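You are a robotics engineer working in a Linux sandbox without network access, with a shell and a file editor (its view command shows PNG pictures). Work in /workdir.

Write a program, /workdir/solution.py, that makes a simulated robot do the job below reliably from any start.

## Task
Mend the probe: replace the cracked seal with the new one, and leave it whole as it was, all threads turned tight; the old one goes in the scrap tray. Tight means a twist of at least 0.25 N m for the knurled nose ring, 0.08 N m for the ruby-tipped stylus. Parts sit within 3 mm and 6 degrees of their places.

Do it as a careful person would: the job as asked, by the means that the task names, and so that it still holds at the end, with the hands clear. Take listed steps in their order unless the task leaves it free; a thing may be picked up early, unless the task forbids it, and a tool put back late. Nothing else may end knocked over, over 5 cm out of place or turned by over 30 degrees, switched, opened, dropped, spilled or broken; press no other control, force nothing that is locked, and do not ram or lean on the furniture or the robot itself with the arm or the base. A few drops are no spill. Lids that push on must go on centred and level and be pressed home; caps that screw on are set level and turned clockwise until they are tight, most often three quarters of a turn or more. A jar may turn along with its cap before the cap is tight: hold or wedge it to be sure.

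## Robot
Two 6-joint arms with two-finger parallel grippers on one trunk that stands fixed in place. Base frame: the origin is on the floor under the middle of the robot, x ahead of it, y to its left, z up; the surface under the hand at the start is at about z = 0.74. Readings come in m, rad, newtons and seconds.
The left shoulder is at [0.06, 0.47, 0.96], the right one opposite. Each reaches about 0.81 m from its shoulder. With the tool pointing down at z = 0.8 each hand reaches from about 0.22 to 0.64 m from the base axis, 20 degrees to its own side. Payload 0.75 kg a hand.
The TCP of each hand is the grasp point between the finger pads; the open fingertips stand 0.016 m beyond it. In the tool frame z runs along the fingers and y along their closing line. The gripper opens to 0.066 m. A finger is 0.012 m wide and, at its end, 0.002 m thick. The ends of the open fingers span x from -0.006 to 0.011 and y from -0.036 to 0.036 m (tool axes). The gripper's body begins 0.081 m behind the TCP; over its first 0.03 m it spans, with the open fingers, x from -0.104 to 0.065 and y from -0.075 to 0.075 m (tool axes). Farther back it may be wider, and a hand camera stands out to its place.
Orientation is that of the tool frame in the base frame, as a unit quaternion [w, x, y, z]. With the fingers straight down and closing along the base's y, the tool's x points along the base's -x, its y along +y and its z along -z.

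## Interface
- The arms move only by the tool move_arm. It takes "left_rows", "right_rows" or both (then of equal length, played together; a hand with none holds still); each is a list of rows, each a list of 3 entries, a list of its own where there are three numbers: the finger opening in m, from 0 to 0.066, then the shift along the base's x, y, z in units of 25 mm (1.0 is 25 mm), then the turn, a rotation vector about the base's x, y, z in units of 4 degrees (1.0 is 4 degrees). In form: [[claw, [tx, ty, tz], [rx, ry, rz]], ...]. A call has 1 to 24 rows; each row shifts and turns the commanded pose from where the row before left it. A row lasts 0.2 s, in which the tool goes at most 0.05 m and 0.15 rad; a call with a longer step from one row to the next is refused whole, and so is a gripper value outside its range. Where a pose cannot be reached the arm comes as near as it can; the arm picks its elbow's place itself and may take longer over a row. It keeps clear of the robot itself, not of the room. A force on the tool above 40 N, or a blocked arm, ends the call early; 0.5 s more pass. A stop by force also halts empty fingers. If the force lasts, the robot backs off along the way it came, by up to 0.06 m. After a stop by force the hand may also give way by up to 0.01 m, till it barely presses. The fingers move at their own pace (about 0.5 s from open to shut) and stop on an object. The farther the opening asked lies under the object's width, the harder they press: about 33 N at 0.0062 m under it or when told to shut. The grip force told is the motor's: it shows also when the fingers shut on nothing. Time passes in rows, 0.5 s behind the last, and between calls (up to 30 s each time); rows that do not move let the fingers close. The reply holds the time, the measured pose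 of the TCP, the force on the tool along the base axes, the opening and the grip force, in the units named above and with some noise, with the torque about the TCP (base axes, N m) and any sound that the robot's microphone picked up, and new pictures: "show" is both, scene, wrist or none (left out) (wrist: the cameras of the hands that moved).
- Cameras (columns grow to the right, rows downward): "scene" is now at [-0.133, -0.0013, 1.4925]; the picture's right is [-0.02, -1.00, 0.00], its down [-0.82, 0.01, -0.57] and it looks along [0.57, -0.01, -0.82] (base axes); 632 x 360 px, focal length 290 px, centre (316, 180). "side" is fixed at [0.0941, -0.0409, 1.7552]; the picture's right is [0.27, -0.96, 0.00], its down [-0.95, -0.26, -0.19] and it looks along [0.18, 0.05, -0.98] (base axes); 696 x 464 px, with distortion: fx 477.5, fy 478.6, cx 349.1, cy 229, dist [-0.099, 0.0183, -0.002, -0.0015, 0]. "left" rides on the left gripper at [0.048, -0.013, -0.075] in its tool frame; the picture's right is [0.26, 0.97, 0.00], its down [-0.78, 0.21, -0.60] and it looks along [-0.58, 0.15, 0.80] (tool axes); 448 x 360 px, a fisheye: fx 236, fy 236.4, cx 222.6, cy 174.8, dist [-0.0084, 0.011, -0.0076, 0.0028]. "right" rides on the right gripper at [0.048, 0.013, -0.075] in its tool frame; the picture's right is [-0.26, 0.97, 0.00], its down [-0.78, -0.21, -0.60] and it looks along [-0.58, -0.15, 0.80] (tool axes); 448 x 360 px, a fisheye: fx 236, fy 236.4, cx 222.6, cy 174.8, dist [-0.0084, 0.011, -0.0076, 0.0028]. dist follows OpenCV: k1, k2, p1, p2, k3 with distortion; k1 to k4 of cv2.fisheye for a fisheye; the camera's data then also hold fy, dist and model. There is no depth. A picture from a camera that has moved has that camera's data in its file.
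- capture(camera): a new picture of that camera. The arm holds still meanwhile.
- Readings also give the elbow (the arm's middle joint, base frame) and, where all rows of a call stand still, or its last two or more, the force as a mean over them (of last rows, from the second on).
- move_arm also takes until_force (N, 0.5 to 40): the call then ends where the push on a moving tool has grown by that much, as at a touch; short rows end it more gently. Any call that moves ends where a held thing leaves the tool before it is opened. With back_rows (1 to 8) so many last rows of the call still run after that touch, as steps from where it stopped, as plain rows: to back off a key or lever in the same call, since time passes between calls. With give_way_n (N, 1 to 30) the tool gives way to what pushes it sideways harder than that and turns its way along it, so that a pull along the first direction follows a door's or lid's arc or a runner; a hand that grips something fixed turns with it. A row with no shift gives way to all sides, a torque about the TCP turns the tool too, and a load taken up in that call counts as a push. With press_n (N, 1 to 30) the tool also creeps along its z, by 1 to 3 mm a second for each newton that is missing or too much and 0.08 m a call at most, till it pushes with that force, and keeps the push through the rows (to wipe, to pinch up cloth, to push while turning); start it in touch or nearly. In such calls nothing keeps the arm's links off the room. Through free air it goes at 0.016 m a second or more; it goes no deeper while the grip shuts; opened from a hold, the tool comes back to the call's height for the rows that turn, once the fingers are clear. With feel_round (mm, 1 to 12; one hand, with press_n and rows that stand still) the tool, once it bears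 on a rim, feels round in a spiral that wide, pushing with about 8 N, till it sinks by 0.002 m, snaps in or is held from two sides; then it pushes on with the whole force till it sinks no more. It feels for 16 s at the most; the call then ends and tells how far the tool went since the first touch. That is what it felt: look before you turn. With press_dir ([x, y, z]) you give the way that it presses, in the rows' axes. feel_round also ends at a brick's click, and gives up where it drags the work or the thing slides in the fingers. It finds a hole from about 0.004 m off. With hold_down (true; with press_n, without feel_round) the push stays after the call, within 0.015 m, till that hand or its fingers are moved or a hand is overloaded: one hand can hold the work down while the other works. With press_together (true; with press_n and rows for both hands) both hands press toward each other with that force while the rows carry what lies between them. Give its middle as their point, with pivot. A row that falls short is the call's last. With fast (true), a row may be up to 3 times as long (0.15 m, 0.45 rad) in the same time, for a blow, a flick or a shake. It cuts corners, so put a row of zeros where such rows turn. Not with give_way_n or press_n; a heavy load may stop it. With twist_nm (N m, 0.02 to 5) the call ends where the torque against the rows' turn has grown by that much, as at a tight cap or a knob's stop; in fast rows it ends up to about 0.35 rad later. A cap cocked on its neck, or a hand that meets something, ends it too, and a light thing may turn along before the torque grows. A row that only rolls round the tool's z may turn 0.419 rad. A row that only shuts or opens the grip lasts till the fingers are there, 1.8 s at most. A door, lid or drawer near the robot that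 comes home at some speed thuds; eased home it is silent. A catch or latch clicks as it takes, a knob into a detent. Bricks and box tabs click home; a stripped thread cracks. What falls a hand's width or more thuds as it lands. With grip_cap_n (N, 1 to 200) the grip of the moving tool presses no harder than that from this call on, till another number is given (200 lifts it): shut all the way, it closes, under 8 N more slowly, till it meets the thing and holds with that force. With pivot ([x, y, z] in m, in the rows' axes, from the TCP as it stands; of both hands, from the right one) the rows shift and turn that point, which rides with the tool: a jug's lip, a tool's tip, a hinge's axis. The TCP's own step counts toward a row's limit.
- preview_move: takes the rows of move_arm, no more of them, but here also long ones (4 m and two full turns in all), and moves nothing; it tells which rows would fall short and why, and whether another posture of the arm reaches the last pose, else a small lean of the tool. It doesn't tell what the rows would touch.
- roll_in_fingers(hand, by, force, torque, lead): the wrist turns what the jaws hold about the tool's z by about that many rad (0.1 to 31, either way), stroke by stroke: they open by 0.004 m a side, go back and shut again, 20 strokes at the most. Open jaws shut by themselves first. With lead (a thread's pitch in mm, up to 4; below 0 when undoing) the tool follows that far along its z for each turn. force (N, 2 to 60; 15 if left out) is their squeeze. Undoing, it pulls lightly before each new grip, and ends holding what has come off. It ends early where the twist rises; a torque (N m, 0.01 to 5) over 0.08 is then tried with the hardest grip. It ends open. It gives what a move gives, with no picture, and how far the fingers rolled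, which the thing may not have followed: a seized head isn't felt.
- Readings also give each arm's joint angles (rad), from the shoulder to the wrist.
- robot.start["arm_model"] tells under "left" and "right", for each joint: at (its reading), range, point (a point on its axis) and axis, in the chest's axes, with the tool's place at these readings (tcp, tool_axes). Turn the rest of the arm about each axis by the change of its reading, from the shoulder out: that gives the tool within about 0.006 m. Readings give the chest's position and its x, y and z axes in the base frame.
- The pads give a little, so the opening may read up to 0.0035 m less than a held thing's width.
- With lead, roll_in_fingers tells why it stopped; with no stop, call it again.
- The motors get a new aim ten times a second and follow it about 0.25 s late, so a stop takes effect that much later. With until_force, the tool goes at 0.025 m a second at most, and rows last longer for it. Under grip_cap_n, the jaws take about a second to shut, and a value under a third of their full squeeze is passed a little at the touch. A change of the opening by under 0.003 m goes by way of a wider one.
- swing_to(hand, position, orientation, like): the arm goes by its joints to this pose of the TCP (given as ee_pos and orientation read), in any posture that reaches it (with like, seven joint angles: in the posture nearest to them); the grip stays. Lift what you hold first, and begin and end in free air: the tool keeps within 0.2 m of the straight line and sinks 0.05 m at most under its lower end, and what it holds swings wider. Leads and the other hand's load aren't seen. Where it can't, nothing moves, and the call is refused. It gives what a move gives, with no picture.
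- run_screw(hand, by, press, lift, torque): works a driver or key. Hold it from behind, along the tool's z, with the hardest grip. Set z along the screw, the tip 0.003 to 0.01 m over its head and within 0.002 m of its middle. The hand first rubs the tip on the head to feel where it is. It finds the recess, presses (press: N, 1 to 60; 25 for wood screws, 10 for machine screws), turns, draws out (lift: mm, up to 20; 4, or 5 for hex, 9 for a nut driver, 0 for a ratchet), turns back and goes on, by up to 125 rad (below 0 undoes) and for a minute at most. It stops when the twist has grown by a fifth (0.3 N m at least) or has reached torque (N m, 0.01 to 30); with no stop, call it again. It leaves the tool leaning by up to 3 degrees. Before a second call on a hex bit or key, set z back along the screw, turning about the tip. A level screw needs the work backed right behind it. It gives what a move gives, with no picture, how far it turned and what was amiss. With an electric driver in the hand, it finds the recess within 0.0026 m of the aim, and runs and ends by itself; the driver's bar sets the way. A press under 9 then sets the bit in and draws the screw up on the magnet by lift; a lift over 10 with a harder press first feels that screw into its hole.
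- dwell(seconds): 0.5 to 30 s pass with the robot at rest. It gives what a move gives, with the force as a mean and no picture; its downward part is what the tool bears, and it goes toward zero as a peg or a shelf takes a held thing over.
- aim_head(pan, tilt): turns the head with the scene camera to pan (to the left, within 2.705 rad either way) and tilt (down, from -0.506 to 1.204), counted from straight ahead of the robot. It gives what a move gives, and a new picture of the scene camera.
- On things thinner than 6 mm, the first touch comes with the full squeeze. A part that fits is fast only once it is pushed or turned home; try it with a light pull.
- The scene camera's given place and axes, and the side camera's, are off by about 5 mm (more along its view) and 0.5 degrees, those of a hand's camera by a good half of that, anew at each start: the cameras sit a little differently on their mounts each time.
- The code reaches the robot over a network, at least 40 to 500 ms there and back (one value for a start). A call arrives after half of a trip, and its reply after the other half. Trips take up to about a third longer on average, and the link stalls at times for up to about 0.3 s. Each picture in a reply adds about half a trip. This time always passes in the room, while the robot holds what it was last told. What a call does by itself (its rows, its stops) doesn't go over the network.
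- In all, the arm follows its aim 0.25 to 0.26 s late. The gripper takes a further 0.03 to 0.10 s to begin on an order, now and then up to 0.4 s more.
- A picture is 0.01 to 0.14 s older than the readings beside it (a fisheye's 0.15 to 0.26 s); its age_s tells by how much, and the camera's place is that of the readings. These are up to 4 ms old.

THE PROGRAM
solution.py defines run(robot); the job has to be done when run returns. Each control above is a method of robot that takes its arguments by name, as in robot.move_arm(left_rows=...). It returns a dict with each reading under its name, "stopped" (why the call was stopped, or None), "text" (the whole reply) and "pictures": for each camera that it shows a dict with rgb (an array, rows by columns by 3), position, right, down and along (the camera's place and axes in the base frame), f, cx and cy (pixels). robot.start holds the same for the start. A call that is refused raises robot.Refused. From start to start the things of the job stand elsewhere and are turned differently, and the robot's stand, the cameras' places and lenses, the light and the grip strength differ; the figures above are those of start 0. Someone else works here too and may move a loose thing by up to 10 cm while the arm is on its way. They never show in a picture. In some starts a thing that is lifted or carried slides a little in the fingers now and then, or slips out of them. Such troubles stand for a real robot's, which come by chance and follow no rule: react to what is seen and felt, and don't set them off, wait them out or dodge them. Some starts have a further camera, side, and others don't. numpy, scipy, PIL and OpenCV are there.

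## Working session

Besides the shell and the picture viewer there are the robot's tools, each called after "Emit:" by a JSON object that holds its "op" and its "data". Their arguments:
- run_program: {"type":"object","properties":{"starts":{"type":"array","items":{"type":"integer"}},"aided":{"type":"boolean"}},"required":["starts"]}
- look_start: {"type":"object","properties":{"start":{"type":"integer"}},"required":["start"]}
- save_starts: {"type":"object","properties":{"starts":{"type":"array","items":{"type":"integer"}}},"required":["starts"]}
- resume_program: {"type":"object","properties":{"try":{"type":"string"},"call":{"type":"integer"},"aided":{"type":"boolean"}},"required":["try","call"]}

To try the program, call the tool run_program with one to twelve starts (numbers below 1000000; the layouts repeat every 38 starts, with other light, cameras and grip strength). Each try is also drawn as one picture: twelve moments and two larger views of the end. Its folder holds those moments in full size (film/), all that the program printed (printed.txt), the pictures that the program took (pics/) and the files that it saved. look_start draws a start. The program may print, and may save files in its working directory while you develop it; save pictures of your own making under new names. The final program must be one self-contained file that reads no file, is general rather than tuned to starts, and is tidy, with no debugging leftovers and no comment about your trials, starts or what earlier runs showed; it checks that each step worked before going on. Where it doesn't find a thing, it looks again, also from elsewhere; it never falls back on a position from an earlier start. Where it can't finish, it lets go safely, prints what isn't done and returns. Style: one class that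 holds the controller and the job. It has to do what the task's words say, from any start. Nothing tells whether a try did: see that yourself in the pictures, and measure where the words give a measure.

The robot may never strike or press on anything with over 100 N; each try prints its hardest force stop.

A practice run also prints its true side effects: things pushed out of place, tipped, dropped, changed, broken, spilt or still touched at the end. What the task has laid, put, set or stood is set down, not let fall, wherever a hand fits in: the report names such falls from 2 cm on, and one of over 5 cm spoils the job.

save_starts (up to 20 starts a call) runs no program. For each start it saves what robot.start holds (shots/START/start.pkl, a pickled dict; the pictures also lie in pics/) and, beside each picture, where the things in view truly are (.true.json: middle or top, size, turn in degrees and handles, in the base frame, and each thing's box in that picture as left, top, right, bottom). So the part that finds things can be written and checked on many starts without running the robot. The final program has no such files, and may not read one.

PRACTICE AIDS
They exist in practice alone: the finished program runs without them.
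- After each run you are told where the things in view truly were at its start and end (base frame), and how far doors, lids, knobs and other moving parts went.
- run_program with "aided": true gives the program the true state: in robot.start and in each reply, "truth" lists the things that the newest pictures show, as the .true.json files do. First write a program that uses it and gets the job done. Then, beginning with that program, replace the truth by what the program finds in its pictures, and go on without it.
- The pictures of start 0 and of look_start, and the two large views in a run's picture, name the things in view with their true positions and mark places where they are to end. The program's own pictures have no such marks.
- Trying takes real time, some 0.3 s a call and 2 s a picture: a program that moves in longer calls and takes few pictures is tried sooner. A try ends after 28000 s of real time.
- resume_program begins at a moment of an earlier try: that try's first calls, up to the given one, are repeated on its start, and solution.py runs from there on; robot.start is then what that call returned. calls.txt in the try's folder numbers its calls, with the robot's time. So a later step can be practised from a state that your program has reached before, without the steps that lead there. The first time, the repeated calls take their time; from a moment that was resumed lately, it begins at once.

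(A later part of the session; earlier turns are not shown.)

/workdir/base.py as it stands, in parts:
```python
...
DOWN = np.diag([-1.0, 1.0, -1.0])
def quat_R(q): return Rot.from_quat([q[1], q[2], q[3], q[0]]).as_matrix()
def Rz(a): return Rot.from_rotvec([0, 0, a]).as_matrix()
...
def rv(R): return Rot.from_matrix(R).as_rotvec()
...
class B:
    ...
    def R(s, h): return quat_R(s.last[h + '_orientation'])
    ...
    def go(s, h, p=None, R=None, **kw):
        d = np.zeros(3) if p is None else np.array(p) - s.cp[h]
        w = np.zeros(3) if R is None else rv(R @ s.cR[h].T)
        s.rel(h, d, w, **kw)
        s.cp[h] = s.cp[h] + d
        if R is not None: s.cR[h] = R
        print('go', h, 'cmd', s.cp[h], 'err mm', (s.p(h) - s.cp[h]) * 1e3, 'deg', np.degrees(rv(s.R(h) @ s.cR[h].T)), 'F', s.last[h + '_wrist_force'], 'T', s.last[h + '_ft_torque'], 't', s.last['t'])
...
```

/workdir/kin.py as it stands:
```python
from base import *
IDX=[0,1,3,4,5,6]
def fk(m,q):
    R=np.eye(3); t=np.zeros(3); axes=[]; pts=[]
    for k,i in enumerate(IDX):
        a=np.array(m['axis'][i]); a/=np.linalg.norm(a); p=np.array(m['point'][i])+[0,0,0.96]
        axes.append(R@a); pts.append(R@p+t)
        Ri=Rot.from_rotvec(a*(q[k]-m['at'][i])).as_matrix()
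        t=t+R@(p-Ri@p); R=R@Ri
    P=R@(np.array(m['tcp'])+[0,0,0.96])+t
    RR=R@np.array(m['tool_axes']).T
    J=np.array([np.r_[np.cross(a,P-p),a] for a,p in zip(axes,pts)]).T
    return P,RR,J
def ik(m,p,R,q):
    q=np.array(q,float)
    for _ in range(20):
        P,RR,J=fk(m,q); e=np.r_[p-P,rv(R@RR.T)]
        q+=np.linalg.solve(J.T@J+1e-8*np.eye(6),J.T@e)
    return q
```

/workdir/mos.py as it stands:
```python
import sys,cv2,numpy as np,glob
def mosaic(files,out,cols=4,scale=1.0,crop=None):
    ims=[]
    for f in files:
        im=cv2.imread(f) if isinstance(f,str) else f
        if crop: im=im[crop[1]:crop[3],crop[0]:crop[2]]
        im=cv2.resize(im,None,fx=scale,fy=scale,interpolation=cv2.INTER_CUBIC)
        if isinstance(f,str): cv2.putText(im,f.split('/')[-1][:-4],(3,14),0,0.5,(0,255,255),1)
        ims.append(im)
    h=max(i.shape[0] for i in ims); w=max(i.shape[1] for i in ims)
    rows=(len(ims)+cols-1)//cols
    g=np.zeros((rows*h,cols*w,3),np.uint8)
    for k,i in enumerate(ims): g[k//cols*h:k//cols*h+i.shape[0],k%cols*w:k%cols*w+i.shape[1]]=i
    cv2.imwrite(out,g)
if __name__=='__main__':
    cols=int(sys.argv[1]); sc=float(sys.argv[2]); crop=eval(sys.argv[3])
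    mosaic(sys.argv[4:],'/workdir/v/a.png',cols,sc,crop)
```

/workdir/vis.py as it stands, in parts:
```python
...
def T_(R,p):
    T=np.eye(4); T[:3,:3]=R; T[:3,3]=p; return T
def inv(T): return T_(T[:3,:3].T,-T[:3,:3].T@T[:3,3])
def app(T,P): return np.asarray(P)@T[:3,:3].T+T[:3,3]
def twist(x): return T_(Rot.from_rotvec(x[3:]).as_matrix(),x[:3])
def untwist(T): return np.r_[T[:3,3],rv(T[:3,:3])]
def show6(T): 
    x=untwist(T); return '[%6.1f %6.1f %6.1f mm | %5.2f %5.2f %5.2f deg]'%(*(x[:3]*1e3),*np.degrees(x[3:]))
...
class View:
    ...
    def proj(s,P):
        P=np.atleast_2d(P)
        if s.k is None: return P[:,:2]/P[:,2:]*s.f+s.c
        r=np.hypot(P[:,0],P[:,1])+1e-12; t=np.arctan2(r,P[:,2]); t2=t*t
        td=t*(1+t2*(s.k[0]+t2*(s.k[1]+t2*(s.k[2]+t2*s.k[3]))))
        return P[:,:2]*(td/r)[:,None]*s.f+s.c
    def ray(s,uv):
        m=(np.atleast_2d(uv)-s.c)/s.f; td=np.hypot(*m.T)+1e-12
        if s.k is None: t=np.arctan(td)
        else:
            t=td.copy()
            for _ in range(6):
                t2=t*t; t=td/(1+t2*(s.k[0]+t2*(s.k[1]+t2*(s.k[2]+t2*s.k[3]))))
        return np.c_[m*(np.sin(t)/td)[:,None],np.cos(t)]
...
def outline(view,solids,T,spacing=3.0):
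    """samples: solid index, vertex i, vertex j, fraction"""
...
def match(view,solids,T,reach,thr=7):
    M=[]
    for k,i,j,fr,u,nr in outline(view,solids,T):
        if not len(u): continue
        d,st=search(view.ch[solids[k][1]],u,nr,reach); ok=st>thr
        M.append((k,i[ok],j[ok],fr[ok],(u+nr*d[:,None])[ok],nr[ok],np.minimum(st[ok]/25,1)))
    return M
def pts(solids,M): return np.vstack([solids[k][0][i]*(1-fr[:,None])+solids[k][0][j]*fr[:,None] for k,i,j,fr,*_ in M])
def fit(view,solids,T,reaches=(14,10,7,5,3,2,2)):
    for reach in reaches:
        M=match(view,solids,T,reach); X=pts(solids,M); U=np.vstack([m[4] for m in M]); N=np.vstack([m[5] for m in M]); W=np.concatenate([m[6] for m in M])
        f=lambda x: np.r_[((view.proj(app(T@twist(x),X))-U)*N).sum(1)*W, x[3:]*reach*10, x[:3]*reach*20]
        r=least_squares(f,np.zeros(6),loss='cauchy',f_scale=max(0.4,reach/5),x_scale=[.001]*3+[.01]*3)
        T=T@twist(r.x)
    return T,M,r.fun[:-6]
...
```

View /workdir/runs/005_start29/film.png

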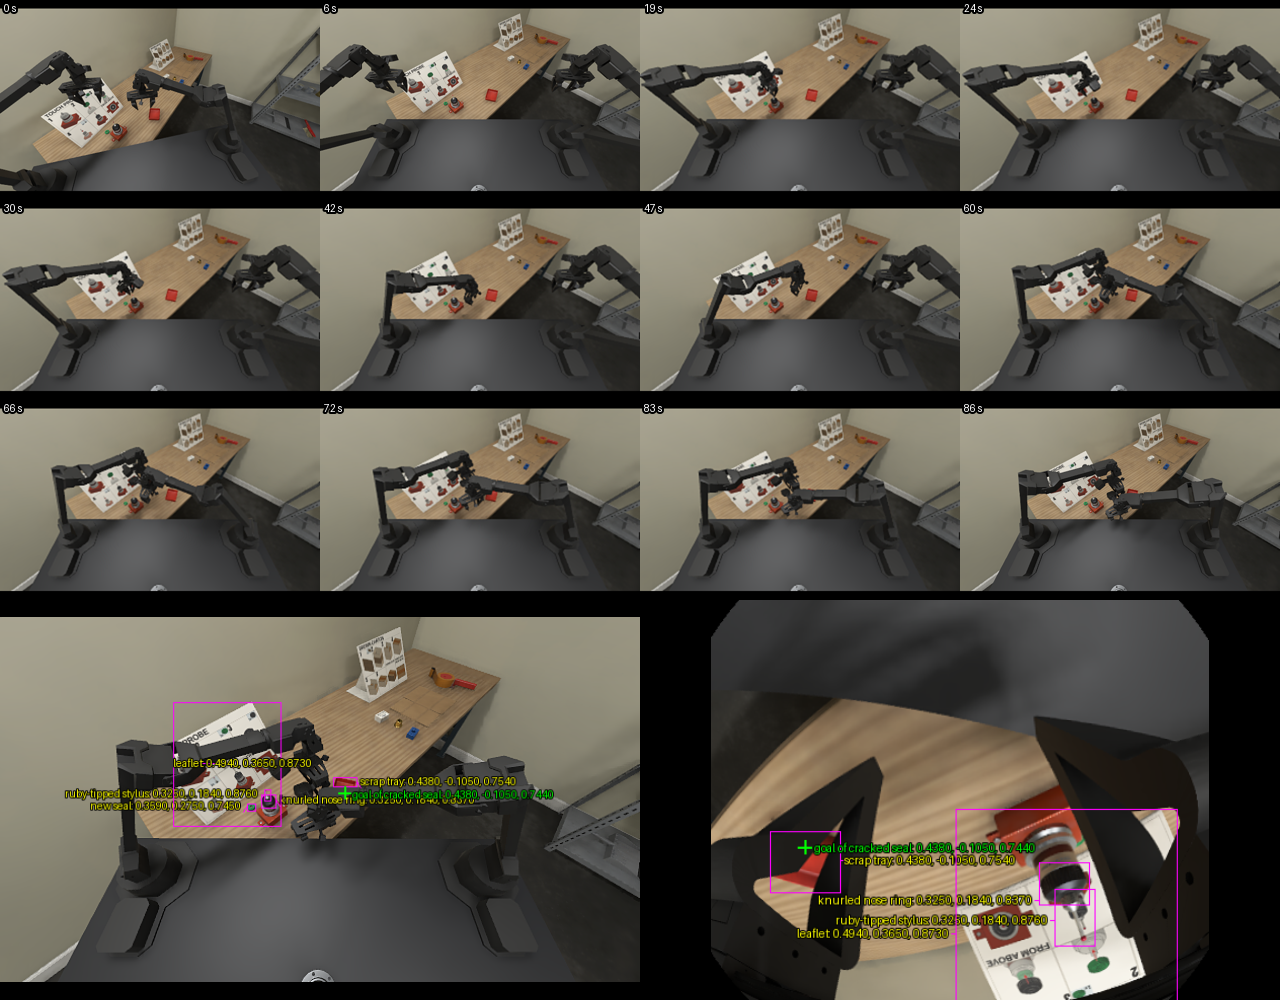

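```bash
cd /workdir; cat >> vis.py <<'E'
def coarse(view,solids,T,span=44):
    sh=np.arange(-span,span+1,2.0); G=np.stack(np.meshgrid(sh,sh),-1).reshape(-1,2); sc=np.zeros(len(G)); us=[]
    for k,i,j,fr,u,nr in outline(view,solids,T,5):
        if not len(u): continue
        img=view.ch[solids[k][1]]; H,W=img.shape; us.append(u)
        def at(p): return img[np.clip(p[...,1],0,H-1).astype(int),np.clip(p[...,0],0,W-1).astype(int)]
        p=u[None]+G[:,None]+.5
        sc+=np.clip(at(p-3*nr)-at(p+3*nr),-10,35).sum(1)
    if not us: return T
    c=np.vstack(us).mean(0); a,b=view.ray([c,c+G[np.argmax(sc)]])
    return T_(Rot.from_rotvec(np.cross(a,b)).as_matrix(),np.zeros(3))@T
E
cat > an1.py <<'E'
from vis import *
from mos import mosaic
import ba,glob
D=pickle.load(open('ba1.pkl','rb'))[2]
def model(D,side):
    S=ba.model(D)
    if side: S[5]=(np.vstack([S[5][0],S[6][0]]),'black'); S[3]=(S[3][0],None); S[6]=(S[6][0][-48:],None)
    return S
if __name__=='__main__':
  out=[]; ims=[]
  for d in sorted(glob.glob('runs/005_*')):
    L=pickle.load(open(d+'/log.pkl','rb')); st=L[0][2]; tr={t['name']:t for t in st['truth']}['knurled nose ring']
    c=np.array(tr['centre'][:2]); Ry_=Rz(np.radians(tr['yaw']))[:2,:2]; c=Ry_@(Ry_.T@c).round(2)
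    W=T_(Rz(np.radians(tr['yaw'])),[*c,0.74])
    for h in ('left','right'):
        rs=[(t,r) for t,hh,r in L if hh==h]; vs=[View(r['pictures'][h]) for t,r in rs]
        dark=np.mean([v.rgb[...,0]<75 for v,(t,r) in zip(vs,rs) if t=='probe'],0)>0.8; mask=cv2.dilate(dark.astype(np.uint8),np.ones((9,9)))>0
        for v,(t,r) in zip(vs,rs):
            if t!='probe' or np.linalg.norm(r[h+'_ft_torque'])>0.3: continue
            v.mask=mask; e=v.T[:3,3]-W[:3,3]-[0,0,.1]; side=np.hypot(*e[:2])>0.55*e[2]; S=model(D,side)
            try:
                T,M,res=fit(v,S,coarse(v,S,inv(v.T)@W),(9,6,4,3,2,2))
            except Exception as ex: continue
            n=sum(len(o[4]) for o in outline(v,S,T)); q=(np.abs(res)<0.7).sum()/max(n,1)
            out.append(dict(d=d,h=h,side=side,q=q,n=n,C=W@inv(T),Cr=v.T,r={k:x for k,x in r.items() if k!='pictures'},am=st['arm_model'][h],dist=np.linalg.norm(e)))
  pickle.dump(out,open('an1.pkl','wb'))
E
python3 an1.py; cat > an2.py <<'E'
from vis import *
O=pickle.load(open('an1.pkl','rb'))
for d,h in sorted({(o['d'],o['h']) for o in O}):
    if d[-2:] not in ('t8','22','t3') or (d[-2:],h)in(('t3','right'),('t8','left'),('22','left')): continue
    print(d,h)
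    for o in O:
        if (o['d'],o['h'])!=(d,h) or o['q']<0.6 or o['n']<100: continue
        p=np.array(o['r'][h+'_ee_pos']); e=p[:2]-[0.06,0.47 if h=='left' else -0.47]; A=Rz(np.arctan2(e[1],e[0]))
        C,Cr=o['C'],o['Cr']
        print('  r %.3f az %5.2f z %.3f q6 %5.2f side %d q %.2f n %d'%(np.hypot(*e),np.arctan2(e[1],e[0]),p[2],o['r'][h+'_joint angles'][6],o['side'],o['q'],o['n']),show6(T_(A.T@C[:3,:3]@Cr[:3,:3].T@A,A.T@(app(C@inv(Cr),p)-p))))
E
python3 an2.py
```

```text
runs/005_start22 right
  r 0.538 az  1.00 z 0.980 q6 -0.00 side 0 q 0.87 n 191 [  -1.2   -0.7   -1.2 mm | -1.24  0.99 -3.57 deg]
  r 0.555 az  1.00 z 0.935 q6 -0.00 side 0 q 0.91 n 232 [  -1.2   -1.4   -0.9 mm | -1.05  0.99 -3.12 deg]
  r 0.555 az  1.00 z 0.932 q6 -0.80 side 0 q 0.90 n 240 [  -0.1   -2.5   -1.2 mm | -1.03  1.02 -2.76 deg]
  r 0.557 az  1.00 z 0.933 q6 -1.60 side 0 q 0.87 n 235 [  -1.3   -3.0   -1.2 mm | -1.22  1.13 -2.27 deg]
  r 0.555 az  1.00 z 0.921 q6 -0.01 side 0 q 0.92 n 248 [  -1.0   -1.6   -0.8 mm | -1.11  0.85 -2.98 deg]
  r 0.556 az  1.00 z 0.921 q6  0.79 side 0 q 0.93 n 261 [  -0.3   -1.6   -0.8 mm | -0.84  0.96 -2.75 deg]
  r 0.555 az  1.00 z 0.926 q6  1.60 side 0 q 0.93 n 251 [   0.2   -1.9   -0.6 mm | -1.05  0.64 -2.88 deg]
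  r 0.486 az  1.00 z 0.933 q6 -0.02 side 1 q 0.82 n 157 [  -0.9   -2.4   -0.3 mm | -0.78  1.34 -2.34 deg]
  r 0.436 az  1.00 z 0.846 q6 -0.02 side 1 q 0.78 n 158 [   0.3   -0.8   -0.7 mm | -0.89  1.62 -2.57 deg]
  r 0.374 az  1.00 z 0.792 q6 -0.03 side 1 q 0.81 n 102 [  -1.1   -0.9   -0.0 mm | -0.49  1.58 -2.07 deg]
  r 0.492 az  1.20 z 0.849 q6  1.18 side 1 q 0.83 n 148 [   0.1   -2.7    0.2 mm | -0.13  1.06 -2.24 deg]
  r 0.497 az  1.20 z 0.796 q6  1.18 side 1 q 0.88 n 144 [   0.2   -2.0    1.4 mm |  0.87  1.30 -2.01 deg]
  r 0.542 az  1.20 z 0.788 q6  1.61 side 1 q 0.96 n 139 [  -0.2   -2.0    0.3 mm |  0.27  0.61 -2.01 deg]
  r 0.543 az  1.20 z 0.922 q6  1.61 side 1 q 0.86 n 122 [  -0.2   -2.5   -0.8 mm | -0.88  0.61 -2.66 deg]
  r 0.452 az  0.80 z 0.935 q6 -0.86 side 1 q 0.84 n 133 [  -1.9   -2.0   -0.3 mm | -1.37  1.09 -2.64 deg]
  r 0.448 az  0.80 z 0.807 q6 -0.88 side 1 q 0.85 n 134 [   0.0   -1.1    1.9 mm | -2.25  2.24 -2.13 deg]
  r 0.446 az  0.80 z 0.970 q6 -0.87 side 1 q 0.92 n 122 [  -1.8   -2.3   -0.2 mm | -1.38  1.18 -2.70 deg]
runs/005_start3 left
  r 0.469 az -0.74 z 0.978 q6 -0.01 side 0 q 0.93 n 210 [   0.4    0.9   -2.0 mm |  1.30  0.98 -1.26 deg]
  r 0.472 az -0.74 z 0.936 q6 -0.01 side 0 q 0.94 n 233 [   0.2    0.6   -2.6 mm |  1.31  0.89 -1.42 deg]
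  r 0.471 az -0.74 z 0.933 q6  0.79 side 0 q 0.97 n 248 [   0.8    1.7   -2.2 mm |  1.19  1.09 -1.44 deg]
  r 0.471 az -0.74 z 0.932 q6  1.60 side 0 q 0.95 n 245 [   0.5    2.4   -2.4 mm |  1.13  1.02 -1.39 deg]
  r 0.471 az -0.74 z 0.932 q6 -0.00 side 0 q 0.94 n 239 [   0.5    0.8   -2.7 mm |  1.27  0.96 -1.41 deg]
  r 0.469 az -0.75 z 0.933 q6 -0.81 side 0 q 0.96 n 241 [  -0.6    0.1   -2.8 mm |  1.36  0.78 -1.44 deg]
  r 0.469 az -0.74 z 0.933 q6 -1.60 side 0 q 0.96 n 244 [  -1.7    0.8   -3.0 mm |  1.18  0.70 -1.49 deg]
  r 0.402 az -0.74 z 0.934 q6 -0.01 side 1 q 0.85 n 159 [   0.3    0.5   -3.7 mm |  1.42  0.95 -1.08 deg]
  r 0.403 az -0.74 z 0.855 q6 -0.01 side 1 q 0.86 n 184 [   1.2    0.3   -3.7 mm |  1.22  1.33 -1.26 deg]
  r 0.493 az -0.94 z 0.847 q6  1.94 side 1 q 0.78 n 162 [  -1.7    4.5   -3.3 mm |  0.38  0.68 -2.07 deg]
  r 0.542 az -0.94 z 0.786 q6  2.21 side 1 q 0.78 n 142 [  -1.1    3.1   -1.0 mm | -0.05 -0.03 -1.77 deg]
  r 0.545 az -0.94 z 0.922 q6  2.21 side 1 q 0.86 n 147 [  -1.5    3.8   -3.3 mm |  0.76  0.82 -1.11 deg]
  r 0.507 az -0.83 z 0.927 q6  3.05 side 1 q 0.91 n 164 [  -2.4    2.3   -3.4 mm |  1.12  0.57 -1.52 deg]
  r 0.507 az -0.83 z 0.965 q6  3.05 side 0 q 0.79 n 192 [  -1.3    2.3   -2.6 mm |  1.03  0.84 -1.19 deg]
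runs/005_start8 right
  r 0.536 az  0.87 z 0.978 q6  0.01 side 0 q 0.69 n 189 [ -10.0   -5.0    3.8 mm |  1.65  3.22 -1.27 deg]
  r 0.545 az  0.87 z 0.937 q6  0.00 side 0 q 0.81 n 221 [ -10.2   -5.4    5.0 mm |  1.82  3.10 -1.26 deg]
  r 0.544 az  0.88 z 0.931 q6 -0.80 side 0 q 0.75 n 232 [ -10.1   -8.7    4.6 mm |  2.15  3.97 -0.29 deg]
  r 0.542 az  0.87 z 0.930 q6 -1.59 side 0 q 0.80 n 226 [  -9.2  -10.4    4.0 mm |  1.41  4.21 -0.04 deg]
  r 0.544 az  0.87 z 0.920 q6 -0.01 side 0 q 0.83 n 236 [  -9.6   -5.4    4.9 mm |  1.83  3.38 -1.08 deg]
  r 0.544 az  0.87 z 0.920 q6  0.79 side 0 q 0.86 n 248 [  -7.1   -5.0    4.8 mm |  1.80  3.34 -1.10 deg]
  r 0.542 az  0.87 z 0.923 q6  1.60 side 0 q 0.84 n 249 [  -4.4   -6.3    3.9 mm |  1.48  3.34 -0.74 deg]
  r 0.474 az  0.88 z 0.930 q6 -0.02 side 1 q 0.83 n 155 [  -9.5   -4.3    5.4 mm |  1.86  3.66 -1.40 deg]
  r 0.436 az  0.88 z 0.846 q6 -0.01 side 1 q 0.77 n 159 [  -8.4   -4.8    4.7 mm |  1.72  3.84 -1.76 deg]
  r 0.492 az  1.07 z 0.849 q6  1.25 side 1 q 0.87 n 135 [  -7.2   -7.4    4.7 mm |  2.22  3.53 -1.02 deg]
  r 0.547 az  1.08 z 0.922 q6  1.71 side 1 q 0.89 n 126 [  -7.2   -6.7    4.4 mm |  1.44  3.18 -0.23 deg]
  r 0.447 az  0.68 z 0.933 q6 -0.90 side 1 q 0.89 n 131 [  -8.3   -6.4    6.4 mm |  1.61  4.04 -1.05 deg]
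  r 0.445 az  0.68 z 0.802 q6 -0.91 side 1 q 0.88 n 129 [  -7.1   -6.9    6.8 mm |  0.54  4.72 -1.43 deg]
  r 0.444 az  0.68 z 0.968 q6 -0.91 side 1 q 0.88 n 121 [  -8.6   -7.6    5.6 mm |  1.93  3.81 -0.59 deg]
```

```bash
cd /workdir; cat > fing2.py <<'E'
from vis import *
from mos import mosaic
import glob
F0=dict(x0=-6,x1=6,t=1.5,x0b=-12.5,tb=16,x1o=13,y0=0,yb=0,z=16)
ZB=-18
def fingers(F,gap):
    g=gap*500; out=[]; d=type('o',(),F)
    for s in (-1,1):
        V=np.array([(d.x0,g+d.y0,d.z),(d.x1,g+d.y0,d.z),(d.x0,g+d.t,d.z),(d.x1,g+d.t,d.z),(d.x0b,g+d.yb,ZB),(d.x1o,g+d.yb,ZB),(d.x0b,g+d.tb,ZB),(d.x1o,g+d.tb,ZB)])*[1,s,1]*1e-3
        out+=[(V,'black'),(V[4:],None)]
    return out
sets=[]; mounts={'left':[],'right':[]}
for d in sorted(glob.glob('runs/005_*')):
    L=pickle.load(open(d+'/log.pkl','rb'))
    for h in ('left','right'):
        rs=[r for t,hh,r in L if hh==h and t=='fing']
        ms=[untwist(inv(T_(quat_R(r[h+'_orientation']),r[h+'_ee_pos']))@View(r['pictures'][h]).T) for t,hh,r in L if hh==h]
        M=twist(np.mean(ms,0)); mounts[h].append(np.mean(ms,0))
        sets.append(dict(d=d,h=h,vs=[View(r['pictures'][h]) for r in rs],gaps=[r[h+'_finger_gap'] for r in rs],M=M,x=np.zeros(7)))
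for h in mounts: print(h,np.mean(mounts[h],0),np.std(mounts[h],0))
print([s['gaps'] for s in sets][:6])
F=dict(F0); free=['x0','x1','t','x0b','tb','x1o','yb','z']
def res(s,F,x):
    r=[]
    for v,g,M in zip(s['vs'],s['gaps'],s['Ms']):
        U=np.vstack([m[4] for m in M]); N=np.vstack([m[5] for m in M]); W=np.concatenate([m[6] for m in M])
        r.append((((v.proj(app(inv(s['M']@twist(x[:6]*1e-3)),pts(fingers(F,g),M)))-U)*N).sum(1)+x[6])*W)
    return np.concatenate(r)
for reach in (16,12,8,5,3,2,2,2):
    for s in sets: s['Ms']=[match(v,fingers(F,g),inv(s['M']@twist(s['x'][:6]*1e-3)),reach,15) for v,g in zip(s['vs'],s['gaps'])]
    nf=len(free)
    for it in range(4):
        A=np.zeros((nf+7*len(sets),)*2); b=np.zeros(len(A))
        for k,s in enumerate(sets):
            r0=res(s,F,s['x']); s['r']=r0
            J=np.array([(res(s,{**F,n:F[n]+.01},s['x'])-r0)/.01 for n in free]+[(res(s,F,s['x']+np.eye(7)[a]*.01)-r0)/.01 for a in range(7)]).T
            w=1/(1+(r0/max(0.3,reach/5))**2); idx=np.r_[np.arange(nf),nf+7*k+np.arange(7)]
            A[np.ix_(idx,idx)]+=J.T@(J*w[:,None]); b[idx]-=J.T@(r0*w)
            pr=(0.6/np.array([2,2,4,4,4,4,0.3]))**2*(1 if reach<6 else 30)
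            A[idx[nf:],idx[nf:]]+=pr; b[idx[nf:]]-=pr*s['x']
        A[:nf,:nf]+=np.eye(nf)*(1 if reach<9 else 1e5)
        x=np.linalg.solve(A,b)
        for a,n in enumerate(free): F[n]+=x[a]
        for k,s in enumerate(sets): s['x']=s['x']+x[nf+7*k:nf+7*k+7]
print({n:round(float(F[n]),2) for n in F})
O=pickle.load(open('an1.pkl','rb'))
np.set_printoptions(precision=2)
for s in sets:
    Mt=s['M']@twist(s['x'][:6]*1e-3); h=s['h']
    os_=[o for o in O if o['d']==s['d'] and o['h']==h and not o['side'] and o['q']>0.7 and o['n']>200]
    txt=''
    if len(os_)>=5:
        A=[];B=[];B2=[]
        for o in os_:
            Tt=o['C']@inv(Mt); Tr=o['Cr']@inv(s['M']); R=Tt[:3,:3]
            A.append(np.c_[np.eye(2),R[:2,:2]]); B.append((Tt[:2,3]-Tr[:2,3])*1e3); B2.append(np.degrees(rv(R@Tr[:3,:3].T))[:2])
        A=np.vstack(A); x=np.linalg.lstsq(A,np.concatenate(B),rcond=None)[0]; x2=np.linalg.lstsq(A,np.concatenate(B2),rcond=None)[0]
        txt=f'axis off {x[2:]} rms {np.std(A@x-np.concatenate(B)):.2f} tilt {x2[2:]}'
    print(s['d'][-7:],h[0],s['x'][:3],np.degrees(s['x'][3:6]*1e-3),'b %.2f'%s['x'][6],'med %.2f'%np.median(abs(s['r'])),len(s['r']),txt)
E
python3 fing2.py
```

```text
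left [ 0.0482 -0.0127 -0.0746 -0.5435 -0.4184  1.2645] [0.0003 0.0002 0.     0.0005 0.0006 0.0007]
right [ 0.0481  0.0129 -0.0742 -0.4481 -0.5825  1.7595] [0.0003 0.0003 0.0001 0.0007 0.0007 0.0007]
[[0.066, 0.0449, 0.0221], [0.066, 0.0449, 0.0221], [0.066, 0.045, 0.022], [0.066, 0.045, 0.022], [0.066, 0.045, 0.0219], [0.066, 0.045, 0.0219]]
{'x0': -0.48, 'x1': 9.31, 't': 1.89, 'x0b': -12.13, 'tb': 16.08, 'x1o': 15.96, 'y0': 0.0, 'yb': 3.22, 'z': 14.88}
start18 l [ 0.67 -1.15  6.25] [ 0.04  0.21 -0.18] b 0.16 med 0.11 294 
start18 r [0.75 1.14 1.33] [ 0.05  0.05 -0.26] b -0.09 med 0.11 310 axis off [-0.78  0.32] rms 0.30 tilt [-0.11 -0.09]
start22 l [ 1.67 -2.58 -0.04] [-0.09  0.08 -0.19] b -0.15 med 0.10 292 axis off [-0.46  0.03] rms 0.14 tilt [-0.16 -0.18]
start22 r [-0.19 -1.21 -0.43] [0.2  0.01 0.02] b -0.07 med 0.08 301 axis off [-0.89  0.32] rms 0.35 tilt [-0.08 -0.09]
start23 l [-0.52  2.06 -2.15] [-0.13 -0.02  0.02] b -0.07 med 0.12 265 
start23 r [ 0.37  0.44 -0.15] [-0.11  0.07 -0.02] b -0.16 med 0.10 316 axis off [-1.09 -0.12] rms 0.17 tilt [-0.06 -0.15]
start29 l [-0.08 -1.76 -2.1 ] [-0.13  0.12  0.05] b 0.03 med 0.10 267 axis off [-1.04 -0.15] rms 0.10 tilt [-0.17 -0.03]
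start29 r [ 0.95  1.68 -3.03] [-0.02  0.06  0.31] b 0.08 med 0.10 289 
_start3 l [-0.97 -1.51  1.73] [0.01 0.04 0.08] b 0.07 med 0.10 333 axis off [-0.86 -0.02] rms 0.13 tilt [-0.09  0.04]
_start3 r [ 0.27  0.55 -2.26] [-0.02 -0.03  0.33] b 0.05 med 0.10 294 
_start6 l [-1.85  0.83  1.48] [ 0.15  0.17 -0.1 ] b -0.09 med 0.11 314 axis off [-0.67  0.26] rms 0.30 tilt [-0.21  0.07]
_start6 r [-0.72  3.6  -1.28] [ 0.02 -0.11  0.31] b 0.02 med 0.11 274 
_start7 l [-1.26 -1.03 -3.05] [ 0.   -0.04  0.18] b 0.04 med 0.12 285 axis off [-1.08  0.16] rms 0.14 tilt [-0.09 -0.06]
_start7 r [ 2.92 -0.95  0.97] [-0.08  0.05  0.  ] b 0.07 med 0.11 313 
_start8 l [ 1.36 -1.21  2.87] [0.15 0.31 0.04] b 0.10 med 0.08 315 
_start8 r [ 1.71 -0.45 -4.95] [0.1  0.1  0.31] b -0.23 med 0.10 295 axis off [-0.44 -0.26] rms 0.35 tilt [-0.16 -0.19]
```

```bash
cd /workdir; sed -i "s/free=\['x0','x1','t','x0b','tb','x1o','yb','z'\]/free=['x0','x1','t','x0b','tb','x1o','yb','z','y0']/" fing2.py; python3 fing2.py | grep -v '^\[' | grep -E "axis|x0"; python3 -c "
import cv2
from mos import mosaic
im=cv2.imread('runs/003_start0/pics/015_scene.png')[100:200,220:330]
im2=cv2.imread('shots/0/pics/000_side.png')[10:190,170:368]
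im3=cv2.imread('shots/3/pics/000_scene.png')[0:130,20:163]
mosaic([cv2.resize(i,(605,550),interpolation=cv2.INTER_CUBIC) for i in (im,im2,im3)],'v/a.png',3)"
```

```text
{'x0': -0.47, 'x1': 9.32, 't': 1.89, 'x0b': -12.13, 'tb': 16.08, 'x1o': 15.96, 'y0': -0.01, 'yb': 3.22, 'z': 14.86}
start18 r [0.76 1.13 1.33] [ 0.05  0.04 -0.26] b -0.10 med 0.11 310 axis off [-0.78  0.32] rms 0.30 tilt [-0.12 -0.08]
start22 l [ 1.67 -2.57 -0.05] [-0.09  0.08 -0.19] b -0.17 med 0.09 292 axis off [-0.46  0.03] rms 0.14 tilt [-0.16 -0.18]
start22 r [-0.2  -1.21 -0.44] [0.2  0.01 0.02] b -0.09 med 0.08 301 axis off [-0.9   0.32] rms 0.35 tilt [-0.08 -0.09]
start23 r [ 0.37  0.44 -0.16] [-0.11  0.07 -0.02] b -0.18 med 0.10 316 axis off [-1.09 -0.12] rms 0.17 tilt [-0.06 -0.15]
start29 l [-0.08 -1.76 -2.1 ] [-0.13  0.12  0.05] b 0.02 med 0.09 267 axis off [-1.04 -0.16] rms 0.10 tilt [-0.17 -0.03]
_start3 l [-0.97 -1.52  1.76] [0.02 0.04 0.08] b 0.06 med 0.09 334 axis off [-0.85 -0.03] rms 0.13 tilt [-0.09  0.03]
_start6 l [-1.84  0.83  1.46] [ 0.14  0.16 -0.1 ] b -0.11 med 0.12 314 axis off [-0.68  0.26] rms 0.30 tilt [-0.21  0.08]
_start7 l [-1.27 -1.03 -3.05] [ 0.   -0.03  0.18] b 0.02 med 0.11 286 axis off [-1.07  0.16] rms 0.14 tilt [-0.09 -0.07]
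_start8 r [ 1.71 -0.45 -4.95] [0.1  0.09 0.31] b -0.24 med 0.10 295 axis off [-0.44 -0.26] rms 0.35 tilt [-0.16 -0.19]
```

View /workdir/v/a.png

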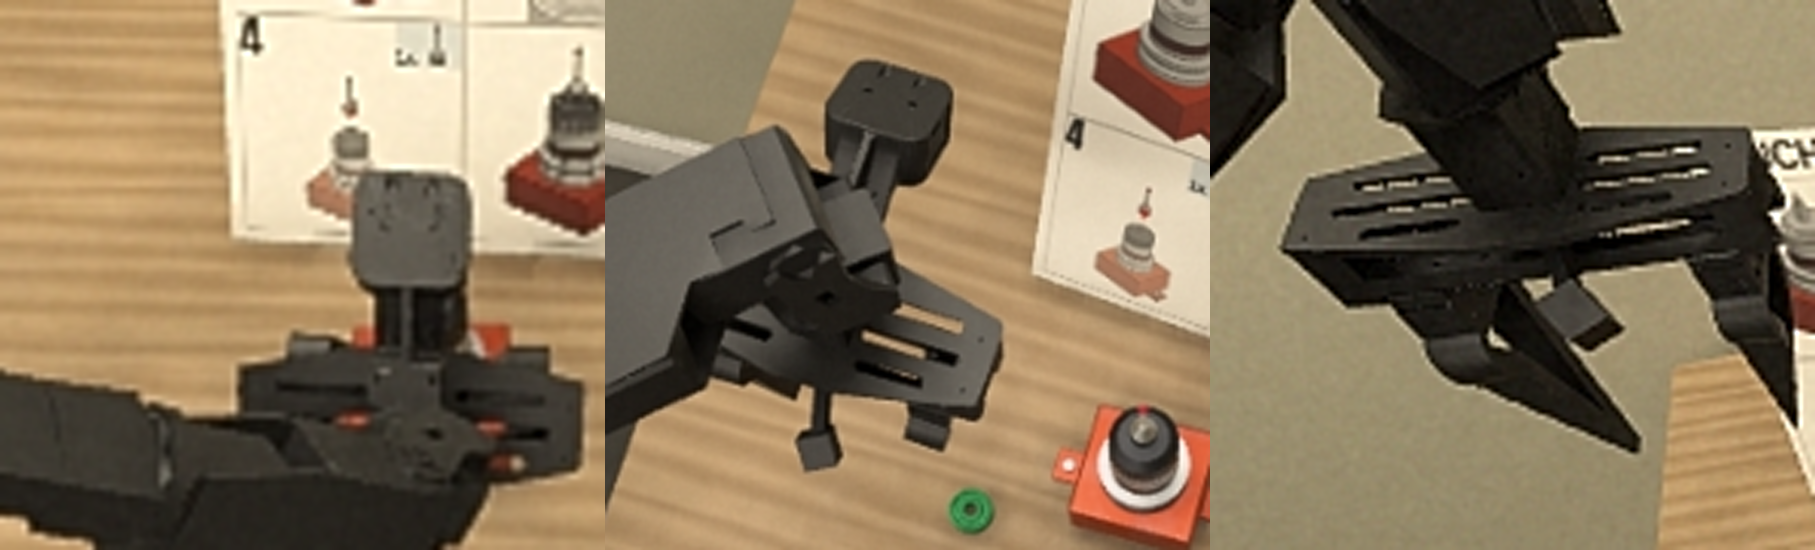

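```bash
cd /workdir; sed -i "s/^        print('go', h,.*$//" base.py; cat base.py > solution.py; sed 1d kin.py >> solution.py; cat >> solution.py <<'E'
def run(robot):
    b = B(robot)
    h='left'; m=robot.start['arm_model'][h]
    L=[]
    b.go('right', [0.25, -0.35, 1.05], DOWN)
    p0=np.array([0.25,-0.03,0.87]); R0=Rz(-1.2)@DOWN
    b.go(h,p0+[0,0,0.15],R0); b.go(h,p0,R0)
    q0=ik(m,p0,R0,np.array(b.last[h+'_joint angles'])[IDX])
    for j in (0,1,2,3,4):
        st=[0.002,0.004,0.004,0.003,0.003][j]
        for k in [8]+list(range(7,-9,-1))+list(range(-7,9)):
            q=q0.copy(); q[j]+=k*st; P,R,_=fk(m,q); R=Rot.from_matrix(R).as_matrix()
            b.go(h,P,R); L.append((j,k*st,q,b.last))
    pickle.dump((m,q0,L),open('arm.pkl','wb'))
E
```

```text
(no output)
```

Emit:
{"op": "run_program", "data": {"starts": [3,10], "aided": true}}

```text
start 3: the program ran to its end; ended at 151 s after 168 calls; force stops 0; side effects: none; picture: runs/006_start3/film.png
truly, at the start (base frame, m): new seal middle [0.363, 0.284, 0.745], turned 21.0 degrees; knurled nose ring middle [0.41, 0.15, 0.837], turned -90.0 degrees; ruby-tipped stylus middle [0.41, 0.15, 0.876], turned -90.0 degrees; scrap top [0.305, -0.147, 0.744], turned -116.0 degrees; scrap tray middle [0.305, -0.147, 0.754], turned -116.0 degrees
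truly, at the end (base frame, m): new seal middle [0.363, 0.284, 0.745], turned 21.0 degrees; knurled nose ring middle [0.41, 0.15, 0.837], turned -90.0 degrees; ruby-tipped stylus middle [0.41, 0.15, 0.876], turned -90.0 degrees; scrap top [0.305, -0.147, 0.744], turned -116.0 degrees; scrap tray middle [0.305, -0.147, 0.754], turned -116.0 degrees; leaflet middle [0.666, 0.154, 0.873], turned -102.0 degrees; bearing block middle [0.28, -0.68, 0.753], turned -82.0 degrees

start 10: the program ran to its end; ended at 133 s after 168 calls; force stops 0; side effects: none; picture: runs/006_start10/film.png
truly, at the start (base frame, m): new seal middle [0.567, 0.007, 0.745], turned 44.0 degrees; knurled nose ring middle [0.46, 0.1, 0.837], turned -90.0 degrees; ruby-tipped stylus middle [0.46, 0.1, 0.876], turned -90.0 degrees; scrap top [0.327, -0.081, 0.744], turned -75.0 degrees; scrap tray middle [0.327, -0.081, 0.754], turned -75.0 degrees
truly, at the end (base frame, m): new seal middle [0.567, 0.007, 0.745], turned 44.0 degrees; knurled nose ring middle [0.46, 0.1, 0.837], turned -90.0 degrees; ruby-tipped stylus middle [0.46, 0.1, 0.876], turned -90.0 degrees; scrap top [0.327, -0.081, 0.744], turned -75.0 degrees; scrap tray middle [0.327, -0.081, 0.754], turned -75.0 degrees
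```

```bash
cd /workdir; python3 -c "
from kin import *
import glob
for d in sorted(glob.glob('runs/006*')):
  m,q0,L=pickle.load(open(d+'/arm.pkl','rb'))
  for j in range(5):
    Q=np.array([ik(m,np.array(r['left_ee_pos']),quat_R(r['left_orientation']),q0)-q0 for jj,c,q,r in L if jj==j])*1e3
    f=lambda a:' '.join('%3.0f'%x for x in a)
    if d.endswith('10'): print('cmd',f([c*1e3 for jj,c,q,r in L if jj==j]))
    print('q%d '%j,f(Q[:,j]))
    if j in(1,2) and d.endswith('10'):
        print(' o%d'%(3-j),f(Q[:,3-j])); print(' o4',f(Q[:,4]))
"
```

```text
cmd  16  14  12  10   8   6   4   2   0  -2  -4  -6  -8 -10 -12 -14 -16 -14 -12 -10  -8  -6  -4  -2   0   2   4   6   8  10  12  14  16
q0    7   7   7   7   7   7   7   6   4   2  -1  -2  -5  -9 -11 -14 -17 -16 -16 -17 -17 -17 -15 -13 -11  -8  -7  -6  -5  -1   0   3   4
cmd  32  28  24  20  16  12   8   4   0  -4  -8 -12 -16 -20 -24 -28 -32 -28 -24 -20 -16 -12  -8  -4   0   4   8  12  16  20  24  28  32
q1   12  15  14  15  16  13  14  15  13   3   2   1   1  -7  -9 -15 -19 -19 -19 -18 -19 -20 -19 -19 -11  -6  -5  -4   2   5   6   9  12
 o2  27  27  29  28  26  30  29  24  27  29  31  28  26  24  25  27  27  27  27  26  26  29  28  27  28  27  25  23  25  25  27  28  24
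 o4 -11  -6 -13 -10   1 -15  -8  -2  -7 -14 -10  -3  -3  -4  -7 -11  -9 -14  -9  -6 -14 -13 -13 -14  -7  -4  -8 -12 -10  -3 -11 -10  -7
cmd  32  28  24  20  16  12   8   4   0  -4  -8 -12 -16 -20 -24 -28 -32 -28 -24 -20 -16 -12  -8  -4   0   4   8  12  16  20  24  28  32
q2   49  52  48  39  36  38  36  33  29  23  21  24  12  13  13  -3  -2  -2  -1   1  13  13  11  20  19  31  31  36  39  38  43  49  57
 o1  11   7   7   8   8   7   7   8   8   7   7   6   6   5   5   5   5   4   5   5   4   3   5   4   5   4   4   3   2   3   2   3   2
 o4  -8  -2  -0   4   4  -1  -0  -7  -4  -3  -4  -7  -0  -6  -7   0  -2  -6 -12  -8 -13 -14  -8 -12  -8 -13 -10 -13 -14  -5  -8 -11 -15
cmd  24  21  18  15  12   9   6   3   0  -3  -6  -9 -12 -15 -18 -21 -24 -21 -18 -15 -12  -9  -6  -3   0   3   6   9  12  15  18  21  24
q3   38  38  35  35  35  23  23  23  23  18  16  11   6   6   0   0  -6  -6  -6  -6   5   5   5   5  17  17  17  23  26  26  26  37  36
cmd  24  21  18  15  12   9   6   3   0  -3  -6  -9 -12 -15 -18 -21 -24 -21 -18 -15 -12  -9  -6  -3   0   3   6   9  12  15  18  21  24
q4   23  23  17  17  11   9  -5   5  -0  -0 -10 -10 -19 -15 -24 -23 -30 -22 -24 -28 -23 -21 -17 -14  -6  -6   4   1   2   7   4  10   9
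q0    9   9  10   9   9   7   3   1  -2  -5  -5  -8  -9  -9 -12 -14 -16 -16 -16 -16 -16 -16 -15 -13 -13  -9  -6  -4  -2  -1   1   3   3
q1   13  15  15  16  16  16  15  17  17  13  12   5   4  -4  -6  -7 -12 -12 -11 -14 -14 -14 -13 -11 -11 -11  -8   2   4   3  15  15  18
q2   57  61  56  51  48  43  37  41  33  24  21  21  17  11  14   6  -3  -2  -1  -1   7  13  15  17  25  24  27  35  44  48  48  55  60
q3   33  31  32  32  30  30  20  20  20  16   7   7   7  -0  -2  -5  -7  -7  -7  -7  -7   7   7   7   8  19  19  18  23  29  29  29  29
q4    8   8  11  10   6  -2  -2  -2  -1 -14 -14 -14 -12 -24 -24 -24 -23 -30 -29 -30 -21 -20 -21 -12  -5 -10  -1  -1  -1  -2   5   4  14
```

```bash
cd /workdir; python3 -c "
from kin import *
m,q0,L=pickle.load(open('runs/006_start10/arm.pkl','rb'))
f=lambda a:' '.join('%4.0f'%x for x in a)
g=lambda a:' '.join('%4.1f'%x for x in a)
for j in (0,1,2):
    Q=np.array([np.array(r['left_joint angles'])[IDX]-q0 for jj,c,q,r in L if jj==j])*1e3
    P=np.array([Rz(1.2)@(np.array(r['left_ee_pos'])-fk(m,q0)[0]) for jj,c,q,r in L if jj==j])*1e3
    print('cm',f([c*1e3 for jj,c,q,r in L if jj==j]))
    for k in (0,1,2,4): print('q%d'%k,f(Q[:,k]))
    if j==0:
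      for k in range(3): print('p%d'%k,g(P[:,k]))
"
```

```text
cm   16   14   12   10    8    6    4    2    0   -2   -4   -6   -8  -10  -12  -14  -16  -14  -12  -10   -8   -6   -4   -2    0    2    4    6    8   10   12   14   16
q0    7    7    7    7    7    7    7    5    3    2   -2   -2   -5   -9  -12  -14  -18  -18  -18  -18  -18  -18  -16  -12  -11   -7   -7   -5   -5   -2    0    3    5
q1  -26  -24  -22  -20  -19  -17  -17  -17  -17  -17  -17  -13  -13  -12  -12  -12  -12  -12  -12  -12  -12  -12  -12  -12  -10  -10  -10  -10  -10  -10   -8   -8   -8
q2   35   35   35   35   35   35   35   35   35   35   35   34   30   30   30   29   29   29   29   29   29   29   29   29   29   29   29   29   27   27   27   27   27
q4  -12  -14  -14  -14  -14  -14  -14  -14  -14  -14  -12   -9   -5   -5   -5   -7   -9  -10  -10  -10  -10  -10  -10   -2   -2   -2   -5   -5   -5   -7   -7  -10  -10
p0 -4.7 -4.8 -5.0 -5.5 -5.5 -5.5 -5.5 -5.4 -5.4 -5.4 -5.8 -6.6 -6.2 -6.0 -6.0 -5.4 -5.5 -5.0 -5.1 -5.1 -5.2 -5.2 -5.0 -6.5 -6.4 -6.2 -5.7 -5.7 -5.7 -5.2 -5.3 -4.7 -4.6
p1 -7.0 -7.0 -7.1 -7.1 -7.1 -7.0 -6.9 -6.3 -5.2 -4.1 -2.5 -2.1 -0.7  1.7  2.7  4.3  5.8  5.8  5.9  5.9  5.8  5.7  4.7  3.5  2.1  0.7  0.4 -0.6 -0.8 -2.7 -3.5 -5.0 -5.8
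p2  3.8  2.7  2.0  0.3 -0.2 -1.0 -1.3 -1.2 -1.3 -1.4 -1.3 -2.6 -1.8 -2.0 -2.1 -2.2 -2.1 -2.2 -2.2 -2.3 -2.4 -2.4 -2.5 -2.6 -2.3 -2.4 -2.4 -2.6 -2.6 -2.4 -3.0 -3.1 -3.0
cm   32   28   24   20   16   12    8    4    0   -4   -8  -12  -16  -20  -24  -28  -32  -28  -24  -20  -16  -12   -8   -4    0    4    8   12   16   20   24   28   32
q0    3    3    0    0    0    0    0    0    0    0    0   -2   -2   -2   -2   -2   -2   -2   -2   -2   -2   -2   -2   -2   -2   -2   -2   -2   -2   -2   -2   -2   -2
q1   11   15   15   15   15   15   15   15   15    2    2    2    2   -6  -10  -13  -19  -19  -19  -19  -19  -19  -19  -19  -10   -6   -5   -5    2    6    8   11   13
q2   29   29   29   29   29   29   29   25   25   30   32   27   25   25   25   25   25   25   25   25   27   27   27   27   27   25   25   25   25   25   25   25   27
q4  -12   -9  -12  -10   -0  -14   -7   -3   -7  -15  -10   -2   -2   -5   -7   -9   -9  -12   -9   -5  -15  -10  -12  -15   -5   -3   -7  -14   -9   -3   -9   -7   -9
cm   32   28   24   20   16   12    8    4    0   -4   -8  -12  -16  -20  -24  -28  -32  -28  -24  -20  -16  -12   -8   -4    0    4    8   12   16   20   24   28   32
q0   -2   -2   -4   -4   -4   -4   -4   -4   -4   -4   -4   -4   -4   -4   -4   -4   -4   -4   -4   -4   -4   -4   -4   -4   -4   -4   -4   -4   -5   -5   -5   -5   -5
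q1   11    8    8    8    8    8    8    8    8    8    6    6    6    6    6    6    6    6    6    4    4    4    4    4    4    4    4    4    2    2    2    2    2
q2   49   51   46   39   37   37   35   34   30   23   23   23   11   11   11   -3   -3   -5    1    2   11   11   13   20   20   32   32   35   37   39   41   49   55
q4   -9   -2    2    5    4   -0   -0   -7   -5   -2   -5   -5   -0   -5   -5   -0   -2   -3  -12  -10  -10  -12   -9  -12  -10  -14  -10  -12  -12   -5   -7  -12  -14
```

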